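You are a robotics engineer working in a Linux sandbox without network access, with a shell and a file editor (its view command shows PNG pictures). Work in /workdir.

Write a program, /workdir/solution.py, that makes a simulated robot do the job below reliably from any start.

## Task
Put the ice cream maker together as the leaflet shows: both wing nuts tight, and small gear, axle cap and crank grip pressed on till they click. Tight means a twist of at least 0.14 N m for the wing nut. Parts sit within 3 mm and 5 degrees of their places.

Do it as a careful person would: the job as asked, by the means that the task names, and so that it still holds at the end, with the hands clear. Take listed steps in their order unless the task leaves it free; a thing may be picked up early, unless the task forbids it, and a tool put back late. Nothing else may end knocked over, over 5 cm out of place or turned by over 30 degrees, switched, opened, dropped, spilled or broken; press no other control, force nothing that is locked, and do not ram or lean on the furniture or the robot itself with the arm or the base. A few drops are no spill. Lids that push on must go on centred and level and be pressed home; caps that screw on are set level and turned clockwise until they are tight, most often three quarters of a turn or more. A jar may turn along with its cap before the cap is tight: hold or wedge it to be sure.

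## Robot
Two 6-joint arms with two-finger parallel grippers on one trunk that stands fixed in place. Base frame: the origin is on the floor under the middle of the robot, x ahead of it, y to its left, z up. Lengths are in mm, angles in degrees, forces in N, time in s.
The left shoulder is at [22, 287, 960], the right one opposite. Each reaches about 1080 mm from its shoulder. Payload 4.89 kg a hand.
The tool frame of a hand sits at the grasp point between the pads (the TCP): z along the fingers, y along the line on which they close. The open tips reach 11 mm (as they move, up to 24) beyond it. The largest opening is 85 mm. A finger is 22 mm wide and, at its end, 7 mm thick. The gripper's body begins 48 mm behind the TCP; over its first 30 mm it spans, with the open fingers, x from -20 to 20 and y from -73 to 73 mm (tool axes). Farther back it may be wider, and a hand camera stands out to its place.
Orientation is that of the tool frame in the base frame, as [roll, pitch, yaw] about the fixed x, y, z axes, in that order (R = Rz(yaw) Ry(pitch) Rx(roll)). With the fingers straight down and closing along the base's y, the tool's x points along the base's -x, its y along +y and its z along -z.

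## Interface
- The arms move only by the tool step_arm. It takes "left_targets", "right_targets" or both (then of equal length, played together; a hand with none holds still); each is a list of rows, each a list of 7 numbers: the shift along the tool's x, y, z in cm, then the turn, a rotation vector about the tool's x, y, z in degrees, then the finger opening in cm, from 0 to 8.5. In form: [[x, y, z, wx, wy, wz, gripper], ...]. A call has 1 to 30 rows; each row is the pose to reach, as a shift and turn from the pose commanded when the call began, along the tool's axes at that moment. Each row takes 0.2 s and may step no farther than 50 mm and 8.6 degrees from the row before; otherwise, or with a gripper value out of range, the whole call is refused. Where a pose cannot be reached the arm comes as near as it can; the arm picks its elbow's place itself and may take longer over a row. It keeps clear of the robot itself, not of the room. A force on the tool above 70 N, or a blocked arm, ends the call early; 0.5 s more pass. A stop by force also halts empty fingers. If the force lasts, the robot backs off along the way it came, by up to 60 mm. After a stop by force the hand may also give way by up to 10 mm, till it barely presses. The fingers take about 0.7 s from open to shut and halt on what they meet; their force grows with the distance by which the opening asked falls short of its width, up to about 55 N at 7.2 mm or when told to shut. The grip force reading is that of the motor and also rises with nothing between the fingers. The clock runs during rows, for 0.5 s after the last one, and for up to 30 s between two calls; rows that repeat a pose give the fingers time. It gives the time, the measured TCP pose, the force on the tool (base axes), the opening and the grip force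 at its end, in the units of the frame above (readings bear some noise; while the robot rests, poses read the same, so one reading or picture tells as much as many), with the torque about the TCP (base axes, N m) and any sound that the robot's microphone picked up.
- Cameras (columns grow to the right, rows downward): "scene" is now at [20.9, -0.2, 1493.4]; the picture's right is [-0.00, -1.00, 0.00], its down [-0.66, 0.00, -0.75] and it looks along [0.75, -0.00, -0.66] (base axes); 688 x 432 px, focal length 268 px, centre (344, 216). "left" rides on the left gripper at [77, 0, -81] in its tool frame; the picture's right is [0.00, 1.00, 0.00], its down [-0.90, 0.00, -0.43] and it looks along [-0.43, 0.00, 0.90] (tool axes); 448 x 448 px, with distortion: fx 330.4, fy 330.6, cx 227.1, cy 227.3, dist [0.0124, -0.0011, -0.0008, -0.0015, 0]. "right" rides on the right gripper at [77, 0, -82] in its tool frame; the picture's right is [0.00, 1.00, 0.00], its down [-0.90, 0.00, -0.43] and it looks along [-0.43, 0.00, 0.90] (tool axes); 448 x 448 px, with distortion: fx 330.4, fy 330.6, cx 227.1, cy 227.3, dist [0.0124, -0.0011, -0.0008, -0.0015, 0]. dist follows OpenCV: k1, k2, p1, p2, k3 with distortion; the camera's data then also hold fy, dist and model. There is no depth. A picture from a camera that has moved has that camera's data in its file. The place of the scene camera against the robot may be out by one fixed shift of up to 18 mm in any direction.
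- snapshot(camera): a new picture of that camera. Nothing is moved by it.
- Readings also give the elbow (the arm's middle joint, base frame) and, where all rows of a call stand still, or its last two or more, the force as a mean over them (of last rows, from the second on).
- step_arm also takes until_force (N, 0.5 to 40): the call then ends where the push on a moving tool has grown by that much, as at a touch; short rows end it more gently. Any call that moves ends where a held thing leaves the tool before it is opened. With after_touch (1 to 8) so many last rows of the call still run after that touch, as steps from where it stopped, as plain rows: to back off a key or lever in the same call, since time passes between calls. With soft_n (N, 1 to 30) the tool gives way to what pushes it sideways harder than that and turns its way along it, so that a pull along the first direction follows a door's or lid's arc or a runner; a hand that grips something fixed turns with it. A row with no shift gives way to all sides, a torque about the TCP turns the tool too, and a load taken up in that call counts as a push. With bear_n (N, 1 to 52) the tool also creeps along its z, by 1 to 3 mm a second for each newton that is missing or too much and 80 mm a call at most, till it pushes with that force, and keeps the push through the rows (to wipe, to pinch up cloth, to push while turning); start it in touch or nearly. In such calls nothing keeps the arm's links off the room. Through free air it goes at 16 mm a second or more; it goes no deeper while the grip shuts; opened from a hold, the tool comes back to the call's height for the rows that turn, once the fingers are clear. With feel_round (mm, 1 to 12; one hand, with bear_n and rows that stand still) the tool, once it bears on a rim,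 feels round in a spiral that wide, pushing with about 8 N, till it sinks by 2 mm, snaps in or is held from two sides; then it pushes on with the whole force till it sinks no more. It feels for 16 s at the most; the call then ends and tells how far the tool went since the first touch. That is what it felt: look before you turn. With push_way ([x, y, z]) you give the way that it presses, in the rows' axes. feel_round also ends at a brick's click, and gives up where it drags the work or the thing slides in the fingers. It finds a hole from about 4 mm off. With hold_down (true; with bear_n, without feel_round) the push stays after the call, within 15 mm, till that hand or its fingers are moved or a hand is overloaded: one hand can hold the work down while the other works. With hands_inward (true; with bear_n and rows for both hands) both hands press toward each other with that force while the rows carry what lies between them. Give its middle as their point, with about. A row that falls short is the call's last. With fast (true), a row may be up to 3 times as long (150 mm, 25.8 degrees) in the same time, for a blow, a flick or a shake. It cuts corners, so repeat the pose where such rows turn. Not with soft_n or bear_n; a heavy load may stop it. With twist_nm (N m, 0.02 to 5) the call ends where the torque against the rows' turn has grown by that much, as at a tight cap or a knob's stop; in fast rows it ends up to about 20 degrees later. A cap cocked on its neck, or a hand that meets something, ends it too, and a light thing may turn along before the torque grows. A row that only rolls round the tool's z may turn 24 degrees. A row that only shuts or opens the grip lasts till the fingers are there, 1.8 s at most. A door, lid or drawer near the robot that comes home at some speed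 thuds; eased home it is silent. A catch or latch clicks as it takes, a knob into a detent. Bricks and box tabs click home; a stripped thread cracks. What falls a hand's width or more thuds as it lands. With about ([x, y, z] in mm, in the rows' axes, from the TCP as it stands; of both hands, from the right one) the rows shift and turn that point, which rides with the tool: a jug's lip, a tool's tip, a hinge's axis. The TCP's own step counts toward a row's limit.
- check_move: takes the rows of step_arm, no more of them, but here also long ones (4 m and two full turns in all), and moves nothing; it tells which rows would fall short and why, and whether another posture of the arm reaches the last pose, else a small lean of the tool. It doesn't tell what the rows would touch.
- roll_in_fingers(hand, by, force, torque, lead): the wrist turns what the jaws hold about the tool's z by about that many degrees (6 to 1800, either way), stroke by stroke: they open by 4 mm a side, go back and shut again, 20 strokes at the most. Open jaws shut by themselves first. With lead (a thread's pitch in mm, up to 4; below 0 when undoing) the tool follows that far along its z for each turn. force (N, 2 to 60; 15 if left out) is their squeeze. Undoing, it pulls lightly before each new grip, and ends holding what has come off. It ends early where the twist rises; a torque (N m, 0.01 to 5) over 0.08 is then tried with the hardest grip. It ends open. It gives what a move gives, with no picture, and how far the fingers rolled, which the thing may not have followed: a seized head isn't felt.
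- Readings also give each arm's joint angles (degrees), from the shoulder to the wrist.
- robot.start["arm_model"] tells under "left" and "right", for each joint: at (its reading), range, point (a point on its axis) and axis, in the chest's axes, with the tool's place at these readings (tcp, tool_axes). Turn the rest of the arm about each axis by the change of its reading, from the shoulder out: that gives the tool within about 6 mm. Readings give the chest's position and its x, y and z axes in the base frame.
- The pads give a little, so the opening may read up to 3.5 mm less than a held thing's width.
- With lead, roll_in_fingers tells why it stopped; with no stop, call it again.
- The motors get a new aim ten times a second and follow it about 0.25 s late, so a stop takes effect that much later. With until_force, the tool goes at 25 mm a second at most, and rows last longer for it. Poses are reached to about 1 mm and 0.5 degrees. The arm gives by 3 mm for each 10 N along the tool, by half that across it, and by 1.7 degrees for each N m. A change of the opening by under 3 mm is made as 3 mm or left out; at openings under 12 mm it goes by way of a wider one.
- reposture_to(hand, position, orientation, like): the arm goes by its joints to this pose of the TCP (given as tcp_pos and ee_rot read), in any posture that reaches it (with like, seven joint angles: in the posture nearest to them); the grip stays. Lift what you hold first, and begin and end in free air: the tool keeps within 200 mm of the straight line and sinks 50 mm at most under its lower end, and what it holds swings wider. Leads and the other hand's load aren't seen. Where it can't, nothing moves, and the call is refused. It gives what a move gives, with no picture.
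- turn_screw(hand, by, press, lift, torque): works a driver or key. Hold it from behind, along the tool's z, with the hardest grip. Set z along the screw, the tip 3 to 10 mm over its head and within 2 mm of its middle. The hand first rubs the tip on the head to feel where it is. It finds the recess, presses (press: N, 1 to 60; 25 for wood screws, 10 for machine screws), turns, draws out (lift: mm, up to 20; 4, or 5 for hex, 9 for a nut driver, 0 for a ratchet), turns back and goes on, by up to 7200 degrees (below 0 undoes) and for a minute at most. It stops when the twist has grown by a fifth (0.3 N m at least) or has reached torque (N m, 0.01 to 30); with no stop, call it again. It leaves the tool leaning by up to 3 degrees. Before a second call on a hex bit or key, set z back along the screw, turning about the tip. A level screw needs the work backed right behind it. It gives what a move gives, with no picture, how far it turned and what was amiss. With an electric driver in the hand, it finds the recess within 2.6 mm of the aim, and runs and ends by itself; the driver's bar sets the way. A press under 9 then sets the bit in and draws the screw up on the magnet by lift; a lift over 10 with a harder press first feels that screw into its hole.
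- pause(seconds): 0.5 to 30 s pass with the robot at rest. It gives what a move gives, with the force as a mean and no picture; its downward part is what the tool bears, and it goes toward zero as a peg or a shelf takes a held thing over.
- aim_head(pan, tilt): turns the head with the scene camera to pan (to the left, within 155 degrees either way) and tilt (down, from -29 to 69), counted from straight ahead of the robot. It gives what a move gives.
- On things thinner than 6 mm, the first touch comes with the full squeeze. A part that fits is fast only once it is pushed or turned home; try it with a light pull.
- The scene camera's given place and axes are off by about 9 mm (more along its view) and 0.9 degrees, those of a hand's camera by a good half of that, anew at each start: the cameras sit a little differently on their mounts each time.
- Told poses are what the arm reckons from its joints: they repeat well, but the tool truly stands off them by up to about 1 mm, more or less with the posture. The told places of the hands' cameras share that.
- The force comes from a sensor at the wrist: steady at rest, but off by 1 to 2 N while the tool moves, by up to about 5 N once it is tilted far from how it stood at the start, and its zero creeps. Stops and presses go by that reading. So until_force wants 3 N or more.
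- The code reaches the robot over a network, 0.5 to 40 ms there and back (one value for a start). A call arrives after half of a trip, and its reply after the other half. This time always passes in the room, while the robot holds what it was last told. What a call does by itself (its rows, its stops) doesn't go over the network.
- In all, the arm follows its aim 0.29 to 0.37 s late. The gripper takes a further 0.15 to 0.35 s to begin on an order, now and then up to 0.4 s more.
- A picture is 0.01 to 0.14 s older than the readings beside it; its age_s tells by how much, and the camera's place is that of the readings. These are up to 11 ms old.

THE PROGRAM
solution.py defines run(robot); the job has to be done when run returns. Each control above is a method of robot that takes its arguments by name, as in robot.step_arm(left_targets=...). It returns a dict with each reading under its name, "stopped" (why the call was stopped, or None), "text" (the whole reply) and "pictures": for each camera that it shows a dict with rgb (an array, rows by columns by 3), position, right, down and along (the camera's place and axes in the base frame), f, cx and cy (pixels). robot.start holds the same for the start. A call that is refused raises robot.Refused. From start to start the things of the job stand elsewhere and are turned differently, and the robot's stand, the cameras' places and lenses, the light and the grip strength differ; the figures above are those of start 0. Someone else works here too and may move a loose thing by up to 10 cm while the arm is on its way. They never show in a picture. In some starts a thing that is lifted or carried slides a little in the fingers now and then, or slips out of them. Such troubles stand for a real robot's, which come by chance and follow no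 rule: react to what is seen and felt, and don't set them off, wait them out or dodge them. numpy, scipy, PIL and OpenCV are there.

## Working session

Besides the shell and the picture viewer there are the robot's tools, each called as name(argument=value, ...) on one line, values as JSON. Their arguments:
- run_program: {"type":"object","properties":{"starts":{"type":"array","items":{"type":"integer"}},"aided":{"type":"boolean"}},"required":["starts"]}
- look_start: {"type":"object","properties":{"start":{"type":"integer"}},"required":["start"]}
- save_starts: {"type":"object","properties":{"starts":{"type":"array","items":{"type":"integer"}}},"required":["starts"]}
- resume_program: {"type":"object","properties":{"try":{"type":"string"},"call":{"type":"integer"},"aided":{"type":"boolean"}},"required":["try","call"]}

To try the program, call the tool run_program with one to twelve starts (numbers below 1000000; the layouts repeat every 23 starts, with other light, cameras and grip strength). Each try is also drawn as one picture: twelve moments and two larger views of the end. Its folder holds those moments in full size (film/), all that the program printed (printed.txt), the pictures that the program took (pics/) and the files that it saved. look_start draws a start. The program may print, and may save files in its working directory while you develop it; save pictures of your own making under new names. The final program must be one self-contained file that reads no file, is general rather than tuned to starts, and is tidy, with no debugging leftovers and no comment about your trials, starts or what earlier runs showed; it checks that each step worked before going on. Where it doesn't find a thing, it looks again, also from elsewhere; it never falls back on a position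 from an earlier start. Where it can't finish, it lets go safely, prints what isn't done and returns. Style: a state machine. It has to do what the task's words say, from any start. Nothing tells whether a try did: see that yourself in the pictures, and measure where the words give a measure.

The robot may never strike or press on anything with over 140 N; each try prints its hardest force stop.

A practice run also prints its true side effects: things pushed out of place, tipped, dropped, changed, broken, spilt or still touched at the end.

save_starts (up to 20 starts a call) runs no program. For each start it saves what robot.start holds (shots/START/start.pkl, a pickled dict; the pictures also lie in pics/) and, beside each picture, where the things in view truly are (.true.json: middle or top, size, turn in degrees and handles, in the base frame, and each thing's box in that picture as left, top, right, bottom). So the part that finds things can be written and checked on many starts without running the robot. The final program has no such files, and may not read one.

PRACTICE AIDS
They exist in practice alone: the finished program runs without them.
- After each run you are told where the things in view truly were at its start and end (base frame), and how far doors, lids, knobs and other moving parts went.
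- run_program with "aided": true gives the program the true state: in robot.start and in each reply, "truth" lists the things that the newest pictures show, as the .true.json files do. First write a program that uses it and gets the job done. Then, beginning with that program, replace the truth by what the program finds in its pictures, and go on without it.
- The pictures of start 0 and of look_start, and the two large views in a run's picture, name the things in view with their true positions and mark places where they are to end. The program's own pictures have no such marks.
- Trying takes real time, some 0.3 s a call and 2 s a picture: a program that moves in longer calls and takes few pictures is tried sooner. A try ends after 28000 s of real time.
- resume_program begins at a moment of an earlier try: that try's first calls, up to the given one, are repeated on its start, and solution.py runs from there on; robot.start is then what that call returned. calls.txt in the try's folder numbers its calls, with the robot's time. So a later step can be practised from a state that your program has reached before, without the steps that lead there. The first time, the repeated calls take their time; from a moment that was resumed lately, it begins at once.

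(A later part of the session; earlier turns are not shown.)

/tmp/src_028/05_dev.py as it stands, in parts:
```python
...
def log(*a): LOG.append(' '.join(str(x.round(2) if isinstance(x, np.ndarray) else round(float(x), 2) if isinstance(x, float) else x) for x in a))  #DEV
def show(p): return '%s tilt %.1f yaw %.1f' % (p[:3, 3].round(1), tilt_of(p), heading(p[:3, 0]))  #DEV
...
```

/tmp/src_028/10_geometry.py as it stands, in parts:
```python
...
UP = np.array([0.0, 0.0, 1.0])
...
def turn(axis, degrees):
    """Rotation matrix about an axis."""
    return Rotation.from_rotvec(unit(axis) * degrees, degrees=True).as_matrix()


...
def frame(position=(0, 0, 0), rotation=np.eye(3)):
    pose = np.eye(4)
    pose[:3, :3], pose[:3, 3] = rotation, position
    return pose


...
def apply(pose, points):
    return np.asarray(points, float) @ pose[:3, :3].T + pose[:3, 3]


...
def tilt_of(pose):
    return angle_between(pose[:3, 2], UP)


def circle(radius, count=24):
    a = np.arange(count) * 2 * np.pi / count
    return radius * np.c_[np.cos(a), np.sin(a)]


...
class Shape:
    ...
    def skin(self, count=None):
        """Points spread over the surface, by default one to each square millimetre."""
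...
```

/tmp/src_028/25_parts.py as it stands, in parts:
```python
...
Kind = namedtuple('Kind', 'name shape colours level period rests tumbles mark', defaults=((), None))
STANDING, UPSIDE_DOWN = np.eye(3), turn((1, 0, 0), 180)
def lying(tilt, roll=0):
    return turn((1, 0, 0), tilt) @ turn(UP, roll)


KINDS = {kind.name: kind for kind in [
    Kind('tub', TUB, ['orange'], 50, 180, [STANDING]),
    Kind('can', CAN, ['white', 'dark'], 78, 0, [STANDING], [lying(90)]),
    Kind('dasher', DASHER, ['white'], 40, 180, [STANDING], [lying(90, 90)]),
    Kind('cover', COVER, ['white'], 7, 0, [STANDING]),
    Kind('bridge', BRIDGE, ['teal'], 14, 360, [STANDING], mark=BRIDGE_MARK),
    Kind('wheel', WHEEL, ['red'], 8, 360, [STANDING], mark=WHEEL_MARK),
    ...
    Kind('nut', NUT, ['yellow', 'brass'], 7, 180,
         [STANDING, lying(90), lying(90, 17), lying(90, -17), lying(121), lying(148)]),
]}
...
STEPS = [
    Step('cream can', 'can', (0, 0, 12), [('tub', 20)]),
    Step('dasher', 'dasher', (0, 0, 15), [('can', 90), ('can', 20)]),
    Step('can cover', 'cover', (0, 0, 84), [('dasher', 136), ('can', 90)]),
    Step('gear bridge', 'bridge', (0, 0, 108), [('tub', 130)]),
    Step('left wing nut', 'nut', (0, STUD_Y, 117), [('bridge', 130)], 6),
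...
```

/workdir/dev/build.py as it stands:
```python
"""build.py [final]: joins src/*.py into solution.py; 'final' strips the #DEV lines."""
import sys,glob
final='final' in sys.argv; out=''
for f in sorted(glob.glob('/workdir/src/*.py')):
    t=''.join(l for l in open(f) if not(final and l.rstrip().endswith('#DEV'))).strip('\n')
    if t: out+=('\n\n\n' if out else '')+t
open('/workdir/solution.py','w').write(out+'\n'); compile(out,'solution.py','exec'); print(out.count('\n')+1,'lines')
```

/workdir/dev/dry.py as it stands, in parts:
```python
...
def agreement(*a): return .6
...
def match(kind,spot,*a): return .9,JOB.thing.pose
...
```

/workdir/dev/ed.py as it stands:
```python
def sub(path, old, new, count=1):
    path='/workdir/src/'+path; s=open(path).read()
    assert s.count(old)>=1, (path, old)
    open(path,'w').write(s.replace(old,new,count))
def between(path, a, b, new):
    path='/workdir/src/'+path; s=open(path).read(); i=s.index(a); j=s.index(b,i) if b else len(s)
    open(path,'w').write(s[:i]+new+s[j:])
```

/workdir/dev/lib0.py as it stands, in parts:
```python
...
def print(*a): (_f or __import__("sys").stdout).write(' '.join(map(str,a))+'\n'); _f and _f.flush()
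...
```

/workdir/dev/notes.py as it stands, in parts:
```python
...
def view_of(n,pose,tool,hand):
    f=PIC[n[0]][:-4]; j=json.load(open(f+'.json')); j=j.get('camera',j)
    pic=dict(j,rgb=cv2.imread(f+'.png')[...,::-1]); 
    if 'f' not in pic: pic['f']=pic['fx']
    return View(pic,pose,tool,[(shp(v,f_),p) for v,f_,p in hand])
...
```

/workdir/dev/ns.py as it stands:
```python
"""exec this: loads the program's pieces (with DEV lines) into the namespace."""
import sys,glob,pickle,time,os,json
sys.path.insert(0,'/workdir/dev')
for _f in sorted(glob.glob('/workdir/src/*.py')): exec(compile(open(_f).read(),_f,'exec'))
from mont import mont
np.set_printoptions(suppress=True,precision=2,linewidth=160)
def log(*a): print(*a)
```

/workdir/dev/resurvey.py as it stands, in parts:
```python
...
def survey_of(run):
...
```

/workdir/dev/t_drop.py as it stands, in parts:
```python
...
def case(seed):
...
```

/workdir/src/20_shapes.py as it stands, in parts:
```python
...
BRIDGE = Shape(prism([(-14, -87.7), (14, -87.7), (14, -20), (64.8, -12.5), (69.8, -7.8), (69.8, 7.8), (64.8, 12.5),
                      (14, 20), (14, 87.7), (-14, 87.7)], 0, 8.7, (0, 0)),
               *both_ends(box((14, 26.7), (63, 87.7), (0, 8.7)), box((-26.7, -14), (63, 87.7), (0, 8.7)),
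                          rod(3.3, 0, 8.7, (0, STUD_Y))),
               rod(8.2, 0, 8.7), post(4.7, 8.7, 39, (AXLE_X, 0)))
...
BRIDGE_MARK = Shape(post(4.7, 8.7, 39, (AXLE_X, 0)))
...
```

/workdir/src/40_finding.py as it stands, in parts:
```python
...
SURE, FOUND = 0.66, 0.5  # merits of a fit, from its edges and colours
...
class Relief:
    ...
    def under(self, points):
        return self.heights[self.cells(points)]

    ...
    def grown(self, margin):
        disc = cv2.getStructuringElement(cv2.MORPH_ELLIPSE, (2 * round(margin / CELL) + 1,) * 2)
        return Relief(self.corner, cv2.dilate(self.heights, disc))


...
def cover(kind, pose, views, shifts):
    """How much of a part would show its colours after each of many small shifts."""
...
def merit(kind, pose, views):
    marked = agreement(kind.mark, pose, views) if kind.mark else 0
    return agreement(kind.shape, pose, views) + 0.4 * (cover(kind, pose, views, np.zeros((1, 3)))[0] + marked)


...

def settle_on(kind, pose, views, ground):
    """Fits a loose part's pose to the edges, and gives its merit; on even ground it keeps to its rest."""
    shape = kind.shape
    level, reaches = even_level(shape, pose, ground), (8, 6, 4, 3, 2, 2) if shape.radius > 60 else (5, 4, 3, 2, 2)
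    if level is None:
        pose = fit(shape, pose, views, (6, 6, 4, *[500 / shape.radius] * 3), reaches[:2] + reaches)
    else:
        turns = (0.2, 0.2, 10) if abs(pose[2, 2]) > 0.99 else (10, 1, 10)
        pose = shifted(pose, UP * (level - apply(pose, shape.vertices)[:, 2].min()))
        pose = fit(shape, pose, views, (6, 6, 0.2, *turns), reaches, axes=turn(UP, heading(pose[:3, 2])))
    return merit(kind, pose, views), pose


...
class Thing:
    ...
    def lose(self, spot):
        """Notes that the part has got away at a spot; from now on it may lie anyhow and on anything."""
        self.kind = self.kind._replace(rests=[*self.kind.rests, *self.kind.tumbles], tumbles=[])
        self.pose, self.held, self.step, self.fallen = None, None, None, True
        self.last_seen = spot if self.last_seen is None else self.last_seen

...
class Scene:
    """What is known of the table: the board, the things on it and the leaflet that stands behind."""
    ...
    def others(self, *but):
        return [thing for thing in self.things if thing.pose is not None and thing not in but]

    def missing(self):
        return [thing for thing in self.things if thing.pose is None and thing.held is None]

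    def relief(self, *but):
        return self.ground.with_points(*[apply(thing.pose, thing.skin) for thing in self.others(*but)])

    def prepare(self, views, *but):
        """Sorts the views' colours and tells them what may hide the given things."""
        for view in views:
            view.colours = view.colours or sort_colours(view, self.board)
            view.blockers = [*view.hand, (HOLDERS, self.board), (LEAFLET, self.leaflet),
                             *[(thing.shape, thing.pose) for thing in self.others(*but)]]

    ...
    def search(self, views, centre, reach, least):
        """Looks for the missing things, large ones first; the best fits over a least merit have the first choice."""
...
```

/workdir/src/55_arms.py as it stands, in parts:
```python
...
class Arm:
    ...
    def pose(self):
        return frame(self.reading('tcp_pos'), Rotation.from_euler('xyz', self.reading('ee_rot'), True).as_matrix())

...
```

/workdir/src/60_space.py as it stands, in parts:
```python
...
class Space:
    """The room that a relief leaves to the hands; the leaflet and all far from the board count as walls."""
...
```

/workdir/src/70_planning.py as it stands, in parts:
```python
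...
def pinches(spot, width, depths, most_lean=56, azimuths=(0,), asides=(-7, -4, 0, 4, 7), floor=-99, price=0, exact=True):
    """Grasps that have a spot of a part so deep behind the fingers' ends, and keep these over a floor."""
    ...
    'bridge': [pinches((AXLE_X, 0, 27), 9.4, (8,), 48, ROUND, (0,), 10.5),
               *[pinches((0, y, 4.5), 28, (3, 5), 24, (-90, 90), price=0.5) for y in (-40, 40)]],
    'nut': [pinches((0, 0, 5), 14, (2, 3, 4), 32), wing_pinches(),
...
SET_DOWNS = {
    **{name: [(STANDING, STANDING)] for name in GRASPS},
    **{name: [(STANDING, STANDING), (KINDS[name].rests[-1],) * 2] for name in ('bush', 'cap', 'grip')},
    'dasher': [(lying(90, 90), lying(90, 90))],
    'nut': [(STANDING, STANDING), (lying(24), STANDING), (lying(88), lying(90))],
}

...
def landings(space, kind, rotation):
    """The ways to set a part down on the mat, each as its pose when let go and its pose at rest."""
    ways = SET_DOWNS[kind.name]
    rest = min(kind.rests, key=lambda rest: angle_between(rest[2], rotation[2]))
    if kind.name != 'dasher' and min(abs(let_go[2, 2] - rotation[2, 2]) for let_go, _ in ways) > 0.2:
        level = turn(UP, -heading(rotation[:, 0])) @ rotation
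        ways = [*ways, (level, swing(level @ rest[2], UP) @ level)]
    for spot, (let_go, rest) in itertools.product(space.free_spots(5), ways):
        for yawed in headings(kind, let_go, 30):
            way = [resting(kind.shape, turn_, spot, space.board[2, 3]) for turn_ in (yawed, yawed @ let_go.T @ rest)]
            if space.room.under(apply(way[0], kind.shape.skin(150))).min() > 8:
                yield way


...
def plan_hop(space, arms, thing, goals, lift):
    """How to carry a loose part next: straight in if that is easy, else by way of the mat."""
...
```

```bash
cd /workdir && python3 - <<'E'
exec(open('/workdir/dev/ed.py').read())
sub('25_parts.py', "Kind('bridge', BRIDGE, ['teal'], 14, 360, [STANDING], mark=BRIDGE_MARK)", "Kind('bridge', BRIDGE, ['teal'], 14, 360, [STANDING], [turn((0, 1, 0), -159.5)], BRIDGE_MARK)")
sub('25_parts.py', "lying(121), lying(148)]),", "lying(121), lying(148)], [UPSIDE_DOWN]),")
sub('70_planning.py', """price=0.5) for y in (-40, 40)]],""", """price=0.5) for y in (-40, 40)],
               pinches((60, 0, 4.35), 26.5, (8,), 176, asides=(0,), price=3, exact=False)],""")
sub('70_planning.py', """    'dasher': [(lying(90, 90), lying(90, 90))],
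""", """    'dasher': [(lying(90, 90), lying(90, 90))],
    'bridge': [(STANDING, STANDING), (turn((0, 1, 0), -42), STANDING)],
""")
sub('70_planning.py', """    ways = SET_DOWNS[kind.name]
""", """    ways = [(let_go, rest) for let_go, rest in SET_DOWNS[kind.name]
            if abs(let_go - rotation)[2, 2] < abs(rest - rotation)[2, 2] + 0.05]
""")
E
cat dev/notes.py; grep -n "^look\|offer\|TROUBLE\|^plan\|^found" runs/031_start222/log.txt | sed -n 12,50p | cut -c1-150; grep -n "offer\|TROUBLE\|^found" runs/031_start201/log.txt | sed -n 13,30p | cut -c1-150
```

```text
"""notes.py RUN k k k ...: overlays of noted fits -> /tmp/n.png"""
exec(open('/workdir/dev/ns.py').read())
run=sorted(glob.glob('/workdir/runs/%s*'%sys.argv[1]))[-1]; N=pickle.load(open(run+'/notes.pkl','rb'))
PIC=dict(zip([int(l.split()[0]) for l in open(run+'/calls.txt') if 'snapshot' in l],sorted([f for f in glob.glob(run+'/pics/*.png') if '/000_' not in f],key=lambda f:int(os.path.basename(f).split('_')[0]))))
def shp(v,f): return Shape((v.astype(float),f.astype(int)))
def view_of(n,pose,tool,hand):
    f=PIC[n[0]][:-4]; j=json.load(open(f+'.json')); j=j.get('camera',j)
    pic=dict(j,rgb=cv2.imread(f+'.png')[...,::-1]); 
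    if 'f' not in pic: pic['f']=pic['fx']
    return View(pic,pose,tool,[(shp(v,f_),p) for v,f_,p in hand])
def draw(v,items,size=400,pad=14,dots=True):
    P=np.vstack([v.outline(sh,po,500)[1] for sh,po in items])
    if len(P): c=(P.min(0)+P.max(0))/2; r=(P.max(0)-P.min(0)).max()/2+pad
    else: c,r=np.array([224,224]),224
    if os.environ.get('FULL'): c,r=np.array([224,224]),224
    sc=size/2/r; M=np.array([[-sc,0,size/2+sc*c[0]],[0,-sc,size/2+sc*c[1]]])
    im=cv2.warpAffine(np.ascontiguousarray(v.picture['rgb'][...,::-1]),M,(size,size),flags=cv2.INTER_CUBIC)
    if dots:
        for p in P@M[:,:2].T+M[:,2]: cv2.circle(im,tuple(np.round(p).astype(int)),1 if sc>4 else 0,(255,0,255),-1)
    return im
if __name__=='__main__' and len(sys.argv)>2:
    ims=[]; S=int(os.environ.get('S',380))
    for k in sys.argv[2:]:
        _,tag,views,items=N[int(k)]
        for vw in views:
            im=draw(view_of(*vw),[(shp(v,f),p) for v,f,p in items],S); cv2.putText(im,'%s %s c%d'%(k,tag,vw[0][0]),(4,16),0,.55,(0,255,255),1); ims.append(im)
    c=min(len(ims),int(os.environ.get('C',4))); ims+=[0*ims[0]]*(-len(ims)%c)
    cv2.imwrite('/tmp/n.png',np.vstack([np.hstack(ims[i:i+c]) for i in range(0,len(ims),c)]))
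33:found nut 0.83 [701.3 423.1 765.6] tilt 91.8 yaw -113.9 roll 0
34:found gear 0.71 [ 883.8 -264.6  763.9] tilt 0.0 yaw -5.8 roll -0
40:look 0.73 [950.2 276.3 758.6] tilt 0.1 yaw -1.5 #0
43:plan [950.1 276.2 797.7] tilt 0.1 yaw -1.5 roll 0 0.78 left w 4.5 lean 7.95 to None
80:look 0.76 [775.1 268.9 759.5] tilt 0.3 yaw 179.9 #8
83:plan [774.9 269.2 820. ] tilt 0.3 yaw 179.9 roll -0 1.07 left w 9.6 lean 15.71 to None
125:look 0.96 [945.5 407.2 758.8] tilt 0.0 yaw 1.8 #18
128:plan [945.5 407.2 769.5] tilt 0.0 yaw 1.8 roll 0 1.63 left w 23.6 lean 8.03 to None
163:look 0.93 [ 960.2 -146.8  767.2] tilt 5.2 yaw -162.8 #25
166:plan [ 940.6 -154.6  787.2] tilt 5.2 yaw -162.8 roll 2 5.56 left w 9.4 lean 34.95 to [907.9 297.6 758.7] tilt 0.0 yaw -150.0
188:look 1.09 [909.2 297.2 758.6] tilt 0.0 yaw -149.6 #27
191:plan [890.6 286.3 778.1] tilt 0.0 yaw -149.6 roll -0 1.28 left w 9.4 lean 24.0 to None
202:!! TROUBLE Trouble('the part has slipped out of the hand') 
211:  offer bridge 0.9 0.57 [976. 223. 773.] [942.4 233.5 767.6] tilt 20.4 yaw 46.0 #29
212:  offer bridge 0.27 0.07 [882. 285. 773.] [907.4 254.5 758.7] tilt 0.0 yaw 53.3 #30
213:  offer bridge 0.9 0.57 [972. 219. 773.] [942.4 233.5 767.6] tilt 20.4 yaw 46.0 #31
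214:  offer bridge 0.27 0.05 [878. 281. 773.] [908.6 246.6 758.7] tilt 0.0 yaw 79.8 #32
215:found bridge 0.9 [951.7 243.1 793.4] tilt 20.4 yaw 46.0 roll 20
220:look 0.82 [942.3 233.4 767.4] tilt 20.5 yaw 46.0 #33
223:plan [951.5 243.1 793.2] tilt 20.5 yaw 46.0 roll 21 1.91 left w 9.4 lean 36.53 to None
232:!! TROUBLE Trouble('the fingers met something') 
239:look 0.88 [942.2 233.4 767.2] tilt 20.5 yaw 46.0 #35
242:plan [951.4 243.1 793. ] tilt 20.5 yaw 46.0 roll 21 2.02 left w 9.4 lean 35.32 to None
249:!! TROUBLE Trouble('the part is not in the hand') 
259:  offer bridge 0.88 0.56 [976. 223. 773.] [942.1 233.3 767.8] tilt 20.4 yaw 46.0 #37
260:  offer bridge 0.28 0.06 [882. 285. 773.] [906.4 258.2 758.7] tilt 0.0 yaw 56.9 #38
261:  offer bridge 0.88 0.56 [972. 219. 773.] [942.1 233.3 767.8] tilt 20.4 yaw 46.0 #39
262:  offer bridge 0.29 0.09 [884. 289. 773.] [910.5 258.7 758.7] tilt 0.0 yaw 47.9 #40
263:found bridge 0.88 [951.5 242.9 793.6] tilt 20.4 yaw 46.0 roll 20
268:look 0.82 [942.2 233.4 767.6] tilt 20.5 yaw 46.0 #41
271:plan [951.4 243.1 793.4] tilt 20.5 yaw 46.0 roll 20 2.1 left w 9.4 lean 35.28 to None
279:!! TROUBLE Trouble('the part is not in the hand') 
289:  offer bridge 0.89 0.57 [976. 224. 773.] [942.3 233.4 767.7] tilt 20.4 yaw 46.1 #43
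290:  offer bridge 0.28 0.06 [882. 286. 773.] [906.4 258.4 758.7] tilt 0.0 yaw 57.2 #44
291:  offer bridge 0.69 0.43 [974. 220. 773.] [942.4 233.3 767.7] tilt 20.3 yaw -134.0 #45
292:  offer bridge 0.3 0.09 [886. 290. 773.] [913.5 257.4 758.7] tilt 0.0 yaw 46.9 #46
293:found bridge 0.89 [951.6 243.  793.5] tilt 20.4 yaw 46.1 roll 20
298:look 0.82 [942.2 233.3 767.9] tilt 20.4 yaw 46.0 #47
301:plan [951.5 243.  793.7] tilt 20.4 yaw 46.0 roll 20 2.25 left w 9.4 lean 38.35 to None
34:found nut 0.72 [954.5 203.1 756.9] tilt 87.4 yaw 59.5 roll -1
97:!! TROUBLE Trouble('the part has slipped out of the hand') 
107:  offer dasher 0.68 0.45 [753.  44. 799.] [759.7  45.5 759. ] tilt 0.0 yaw 147.8 #10
108:  offer dasher 0.32 0.08 [817. 178. 799.] [815.3 199.6 758.9] tilt 0.0 yaw 43.1 #11
109:  offer dasher 0.38 0.22 [725.  70. 799.] [751.3  39.6 758.9] tilt 0.0 yaw 140.1 #12
110:  offer dasher 0.4 0.26 [ 833. -120.  813.] [ 813.6 -125.7  759.8] tilt 2.7 yaw 41.4 #13
111:  offer dasher 0.36 0.17 [821. -64. 862.] [834.5 -45.6 817.8] tilt 106.5 yaw -93.3 #14
112:  offer dasher 0.38 0.22 [725.  70. 799.] [751.3  39.6 758.9] tilt 0.0 yaw 140.1 #15
113:found dasher 0.68 [759.7  45.5 819.5] tilt 0.0 yaw 147.8 roll -0
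395:!! TROUBLE Trouble('the part is not in the hand') 
405:  offer nut 0.7 0.49 [987. 157. 757.] [984.  163.  757.1] tilt 91.3 yaw 33.8 #54
406:  offer nut 0.32 0.17 [981. 139. 757.] [978.7 143.1 756.9] tilt 90.4 yaw 138.8 #55
407:  offer nut 0.31 0.17 [993. 175. 757.] [990.7 172.5 756.8] tilt 90.0 yaw -20.3 #56
408:  offer nut 0.4 0.23 [1003.  147.  757.] [1001.5  162.3  757.2] tilt 92.0 yaw -29.8 #57
409:  offer nut 0.48 0.34 [1071.  175.  757.] [1075.8  169.3  757.1] tilt 91.6 yaw -55.8 #58
410:  offer nut 0.7 0.49 [987. 157. 757.] [984.  163.  757.1] tilt 91.3 yaw 33.8 #59
411:  offer nut 0.32 0.17 [981. 139. 757.] [978.7 143.1 756.9] tilt 90.4 yaw 138.8 #60
412:  offer nut 0.31 0.17 [993. 175. 757.] [990.7 172.5 756.8] tilt 90.0 yaw -20.3 #61
```

```bash
cd /workdir && cat > /tmp/t2.py <<'E'
import sys
RUN,NAME,KS=sys.argv[1],sys.argv[2],sys.argv[3:]; sys.argv=['x',RUN]
exec(open('/workdir/dev/notes.py').read())
import re
bl=[l for l in open(run+'/log.txt') if l.startswith('board')][0]; b=np.array(re.findall(r'-?\d+\.?\d*',bl)[:5],float)
scene=Scene(frame(b[:3],turn(UP,b[4]))); th=next(t for t in scene.things if t.kind.name==NAME); th.lose(None)
for k in KS:
    _,tag,views,items=N[int(k)]; V=[view_of(*vw) for vw in views]; scene.prepare(V)
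    spot=apply(items[0][2],th.shape.middle); spot[2]=759+th.kind.level
    t0=time.time(); s,p=match(th.kind,spot,V,scene.ground); th.pose=p; print(k,tag,round(s,2),agreement(th.shape,p,V),show(p),time.time()-t0)
pickle.dump((scene.board,th.pose),open('/tmp/pose_%s.pkl'%NAME,'wb'))
E
python3 /tmp/t2.py 031_start222 bridge 29 33 41; grep -n "truth" runs/031_start222/log.txt | sed -n 16,18p | cut -c1-200;  grep -n "offer\|TROUBLE\|^found" runs/031_start201/log.txt | sed -n 31,60p | awk '$4>0.5 || /TROUBLE/ || /found/' | cut -c1-150
```

```text
29 offer 0.99 0.6119095403551083 [940.4 231.3 775.7] tilt 159.6 yaw 46.0 7.674086809158325
33 look 0.75 0.5487003164638656 [942.5 233.4 767. ] tilt 21.0 yaw 46.2 4.398605823516846
41 look 0.65 0.5486330465436896 [940.1 231.2 775.8] tilt 159.5 yaw 46.1 4.42171311378479
171:    truth gear bridge [940.0, -155.0, 786.0] yaw 107.0 tilt 5 z [758.0, 814.0]; ice cream maker tub [890.0, 100.0, 824.0] yaw -90.0 tilt 0 z [759.0, 889.0]
189:    truth gear bridge [890.0, 287.0, 778.0] yaw 120.0 tilt 0 z [759.0, 798.0]; ice cream maker tub [890.0, 100.0, 824.0] yaw -90.0 tilt 0 z [759.0, 889.0]
195:    truth gear bridge [890.0, 287.0, 778.0] yaw 120.0 tilt 0 z [759.0, 798.0]; ice cream maker tub [890.0, 100.0, 824.0] yaw -90.0 tilt 0 z [759.0, 889.0]
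415:found nut 0.7 [989.  155.6 756.9] tilt 91.3 yaw 33.8 roll 19
434:!! TROUBLE Trouble('the part has slipped out of the hand') 
480:  offer nut 0.54 0.32 [1028.  207.  757.] [1021.1  213.9  756.6] tilt 89.7 yaw 30.2 #86
485:  offer nut 0.55 0.39 [ 778. -429.  775.] [ 785.  -431.   763.4] tilt 88.3 yaw -104.1 #91
```

```bash
cd /workdir && cat dev/t_surveys.py; python3 - <<'E'
exec(open('/workdir/dev/ed.py').read())
sub('40_finding.py', '''def settle_on(kind, pose, views, ground):
''', '''def topples(shape, pose, ground):
    """Whether a part lacks the support to stay in a pose."""
    points = apply(pose, np.vstack([shape.skin(300), shape.vertices]))
    feet = points[points[:, 2] < ground.grown(4).under(points) + 4] - points[:300].mean(axis=0)
    return (feet[:, :2] @ circle(1, 12).T).min(axis=0, initial=99).max() > 8


def settle_on(kind, pose, views, ground):
''')
sub('40_finding.py', "    return merit(kind, pose, views), pose\n", "    return merit(kind, pose, views) - 0.2 * topples(shape, pose, ground), pose\n")
E
python3 /tmp/t2.py 031_start222 bridge 29 33 41 47; python3 /tmp/t2.py 031_start201 nut 86
```

```text
"""t_surveys.py K: replays the first surveys of runs 026-029 (every second from K) with the present finder."""
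exec(open('/workdir/dev/resurvey.py').read().split("if __name__")[0])
cv2.setNumThreads(1)
def log(*a): pass
for run in sorted(glob.glob('/workdir/runs/02[6-9]_*'))[int(sys.argv[1])::2]:
    try: V,scene=survey_of(os.path.basename(run))
    except Exception as e: print(run[-12:],'skip'); continue
    scene.search(V,scene.board[:3,3],(300,480),FOUND); out=[]
    for t in scene.others():
        scene.prepare(V,t); f=facing_views(V,t.middle,4); out.append((round(merit(t.kind,t.pose,f)-agreement(t.shape,t.pose,f),2),t.kind.name))
    print(run[-12:],'missing',[t.kind.name for t in scene.missing()],[(float(a),b) for a,b in sorted(out)[:2]],flush=True)
29 offer 0.99 0.6119095403551083 [940.4 231.3 775.7] tilt 159.6 yaw 46.0 7.27054500579834
33 look 0.75 0.5487003164638656 [942.5 233.4 767. ] tilt 21.0 yaw 46.2 4.13665771484375
41 look 0.65 0.5486330465436896 [940.1 231.2 775.8] tilt 159.5 yaw 46.1 4.154377460479736
47 look 0.72 0.5169011742574906 [942.2 233.3 767.9] tilt 20.4 yaw 46.0 4.076628684997559
86 offer 0.73 0.45795257540076156 [1024.6  206.2  767.8] tilt 180.0 yaw 56.3 0.8201017379760742
```

```bash
cd /workdir && cat > /tmp/t3.py <<'E'
import sys
sys.argv=['x','031_start222']
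exec(open('/workdir/dev/notes.py').read())
import re
bl=[l for l in open(run+'/log.txt') if l.startswith('board')][0]; b=np.array(re.findall(r'-?\d+\.?\d*',bl)[:5],float)
scene=Scene(frame(b[:3],turn(UP,b[4]))); th=next(t for t in scene.things if t.kind.name=='bridge'); th.lose(None)
good=frame((940.4,231.3,775.7),turn(UP,46+180)@turn((0,1,0),-159.6))
for k in (29,33,41,47):
    _,tag,views,items=N[int(k)]; V=[view_of(*vw) for vw in views]; scene.prepare(V)
    for p in (items[0][2],good):
        s,p=settle_on(th.kind,p,V,scene.ground)
        print(k,round(s,2),'agr %.2f mark %.2f cover %.2f'%(agreement(th.shape,p,V),agreement(BRIDGE_MARK,p,V),cover(th.kind,p,V,np.zeros((1,3)))[0]),topples(th.shape,p,scene.ground),show(p))
pickle.dump((scene.board,p),open('/tmp/pose_bridge.pkl','wb'))
E
python3 /tmp/t3.py; S=330 python3 dev/notes.py 031_start222 33 41
```

```text
29 0.9 agr 0.57 mark 0.06 cover 0.77 False [942.4 233.5 767.6] tilt 20.4 yaw 46.0
29 0.98 agr 0.61 mark 0.18 cover 0.76 False [940.4 231.2 775.7] tilt 159.6 yaw 46.0
33 0.79 agr 0.52 mark 0.02 cover 0.65 False [942.3 233.4 767.5] tilt 20.5 yaw 46.0
33 0.85 agr 0.56 mark 0.05 cover 0.67 False [940.2 231.2 775.5] tilt 159.3 yaw 46.1
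41 0.79 agr 0.52 mark 0.02 cover 0.66 False [942.2 233.4 767.6] tilt 20.5 yaw 46.1
41 0.84 agr 0.57 mark 0.04 cover 0.66 False [940.  231.2 775.8] tilt 159.4 yaw 46.1
47 0.79 agr 0.52 mark 0.01 cover 0.65 False [942.2 233.4 768. ] tilt 20.4 yaw 46.0
47 0.84 agr 0.56 mark 0.05 cover 0.65 False [940.1 231.2 776. ] tilt 159.5 yaw 46.0
```

View /tmp/n.png

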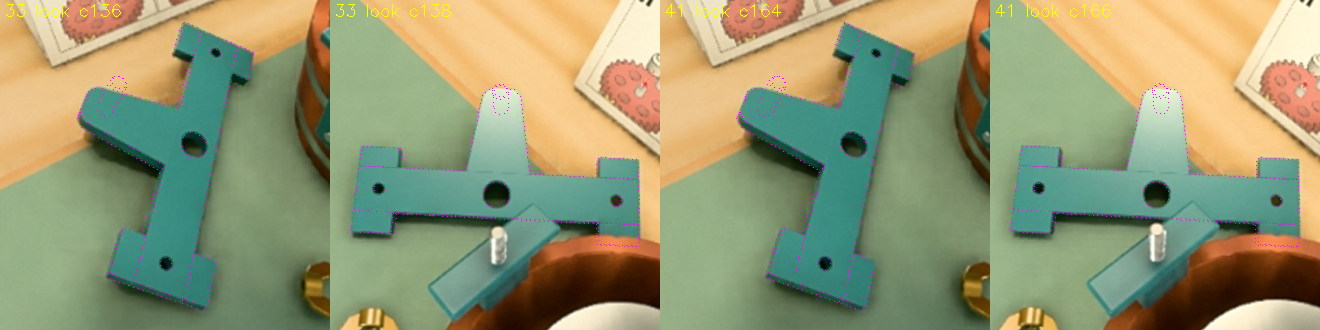

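```bash
cd /workdir && python3 - <<'E'
exec(open('/workdir/dev/ed.py').read())
sub('40_finding.py', "circle(1, 12).T).min(axis=0, initial=99)", "circle(1, 72).T).min(axis=0, initial=99)")
E
python3 /tmp/t3.py | head -4; cat > /tmp/t4.py <<'E'
exec(open('/workdir/dev/t_drop.py').read().split("if __name__")[0])
import sys
k=int(sys.argv[1]); name=STEPS[k].name
for seed in range(k,k+12*int(sys.argv[2]),12):
    kind=KINDS[name]; KINDS[name]=kind._replace(rests=list(kind.tumbles),tumbles=[]) 
    i,st,th,scene,goals,lift=case(seed); KINDS[name]=kind; th.kind=kind._replace(rests=[*kind.rests,*kind.tumbles]); t0=time.time()
    out=[]
    for n in range(4):
        hop=plan_hop(Space(scene.relief(th),scene.board,scene.leaflet),arms,th,goals,lift)
        out.append('%.1f w%.0f %s'%(hop.price,hop.width,hop.landing and round(tilt_of(hop.landing[0]))))
        if not np.isfinite(hop.price) or not hop.landing: break
        if n==0: rel=(th.middle-scene.tub.pose[:3,3])[:2].round()
        th.pose=hop.landing[1]
    print(seed,i,name,(th.middle-scene.tub.pose[:3,3])[:2].round(),out,'%.0fs'%(time.time()-t0),flush=True)
E
(python3 /tmp/t4.py 3 8 > /tmp/a.txt) & python3 /tmp/t4.py 4 8; wait; cat /tmp/a.txt
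```

```text
29 0.7 agr 0.57 mark 0.06 cover 0.77 True [942.4 233.5 767.6] tilt 20.4 yaw 46.0
29 0.98 agr 0.61 mark 0.18 cover 0.76 False [940.4 231.2 775.7] tilt 159.6 yaw 46.0
33 0.59 agr 0.52 mark 0.02 cover 0.65 True [942.3 233.4 767.5] tilt 20.5 yaw 46.0
33 0.85 agr 0.56 mark 0.05 cover 0.67 False [940.2 231.2 775.5] tilt 159.3 yaw 46.1
4 16 nut [ 28. 283.] ['29.5 w14 180', '22.5 w33 88', '7.9 w9 24', '1.9 w14 None'] 32s
16 12 nut [-133.   61.] ['23.3 w33 88', '8.2 w9 24', '2.1 w14 None'] 17s
28 15 nut [-20. 174.] ['28.6 w14 180', '22.6 w33 88', '7.7 w9 24', '1.7 w14 None'] 32s
40 12 nut [-133.   61.] ['29.6 w34 180', '23.2 w33 88', '8.2 w9 24', '2.1 w14 None'] 34s
52 22 nut [ 16. 288.] ['28.5 w14 180', '22.5 w33 88', '7.6 w9 24', '1.5 w14 None'] 34s
64 11 nut [-135.   54.] ['23.1 w33 88', '8.1 w9 24', '2.0 w14 None'] 19s
76 13 nut [ 16. 175.] ['22.4 w33 88', '7.6 w9 24', '1.5 w14 None'] 21s
88 11 nut [-135.   54.] ['29.7 w14 180', '22.9 w33 88', '8.1 w9 24', '2.0 w14 None'] 33s
3 18 bridge [-104. -244.] ['9.7 w26 42', '1.1 w9 None'] 2s
15 21 bridge [-101. -276.] ['10.5 w28 42', '1.4 w9 None'] 6s
27 0 bridge [-31. 176.] ['18.0 w34 160', '9.9 w26 42', '1.2 w9 None'] 6s
39 22 bridge [  5. 163.] ['10.8 w28 42', '1.0 w9 None'] 5s
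51 8 bridge [-123. -183.] ['10.2 w26 42', '1.4 w9 None'] 1s
63 10 bridge [ -91. -239.] ['16.6 w26 160', '9.8 w26 42', '1.1 w9 None'] 4s
75 15 bridge [ -1. 187.] ['11.4 w28 42', '1.3 w9 None'] 4s
87 14 bridge [-117. -136.] ['16.2 w26 160', '9.4 w26 42', '1.0 w9 None'] 7s
```

```bash
cd /workdir && cat > /tmp/t5.py <<'E'
exec(open('/workdir/dev/resurvey.py').read().split("if __name__")[0])
cv2.setNumThreads(1)
def log(*a): pass
seen={}
for run in sorted(glob.glob('/workdir/runs/02[6-9]_*')+glob.glob('/workdir/runs/031_*')): seen[int(run.split('start')[1])%23]=run
for lay in sorted(seen)[int(sys.argv[1])::2]:
    run=seen[lay]
    try: V,scene=survey_of(os.path.basename(run))
    except Exception as e: print(run[-12:],'skip'); continue
    scene.search(V,scene.board[:3,3],(300,480),FOUND)
    print(lay,run[-12:],'missing',[t.kind.name for t in scene.missing()],'topple',[(t.kind.name,show(t.pose)) for t in scene.others() if topples(t.shape,t.pose,scene.ground)],flush=True)
E
(python3 /tmp/t5.py 0 > /tmp/a.txt) & timeout 570 python3 /tmp/t5.py 1 > /tmp/b.txt; sleep 5; cat /tmp/a.txt /tmp/b.txt
```

```text
0 029_start184 missing [] topple []
2 031_start209 missing [] topple []
4 029_start188 missing [] topple []
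6 031_start213 missing [] topple []
8 031_start215 missing [] topple []
10 028_start171 missing [] topple []
12 031_start219 missing [] topple []
14 028_start175 missing [] topple []
16 031_start200 missing [] topple []
18 031_start202 missing [] topple []
1 029_start185 missing [] topple []
3 031_start210 missing [] topple []
5 027_start166 missing [] topple []
7 027_start168 missing [] topple []
9 028_start170 missing [] topple []
11 031_start218 missing [] topple []
13 028_start174 missing [] topple []
15 031_start222 missing [] topple []
17 031_start201 missing [] topple []
19 031_start203 missing [] topple []
```

```bash
cd /workdir && python3 dev/build.py && cp -r src dev/keep/src_032 && python3 -c "import ast;ast.parse(open('solution.py').read())" && wc -l solution.py
```

```text
2055 lines
2055 solution.py
```

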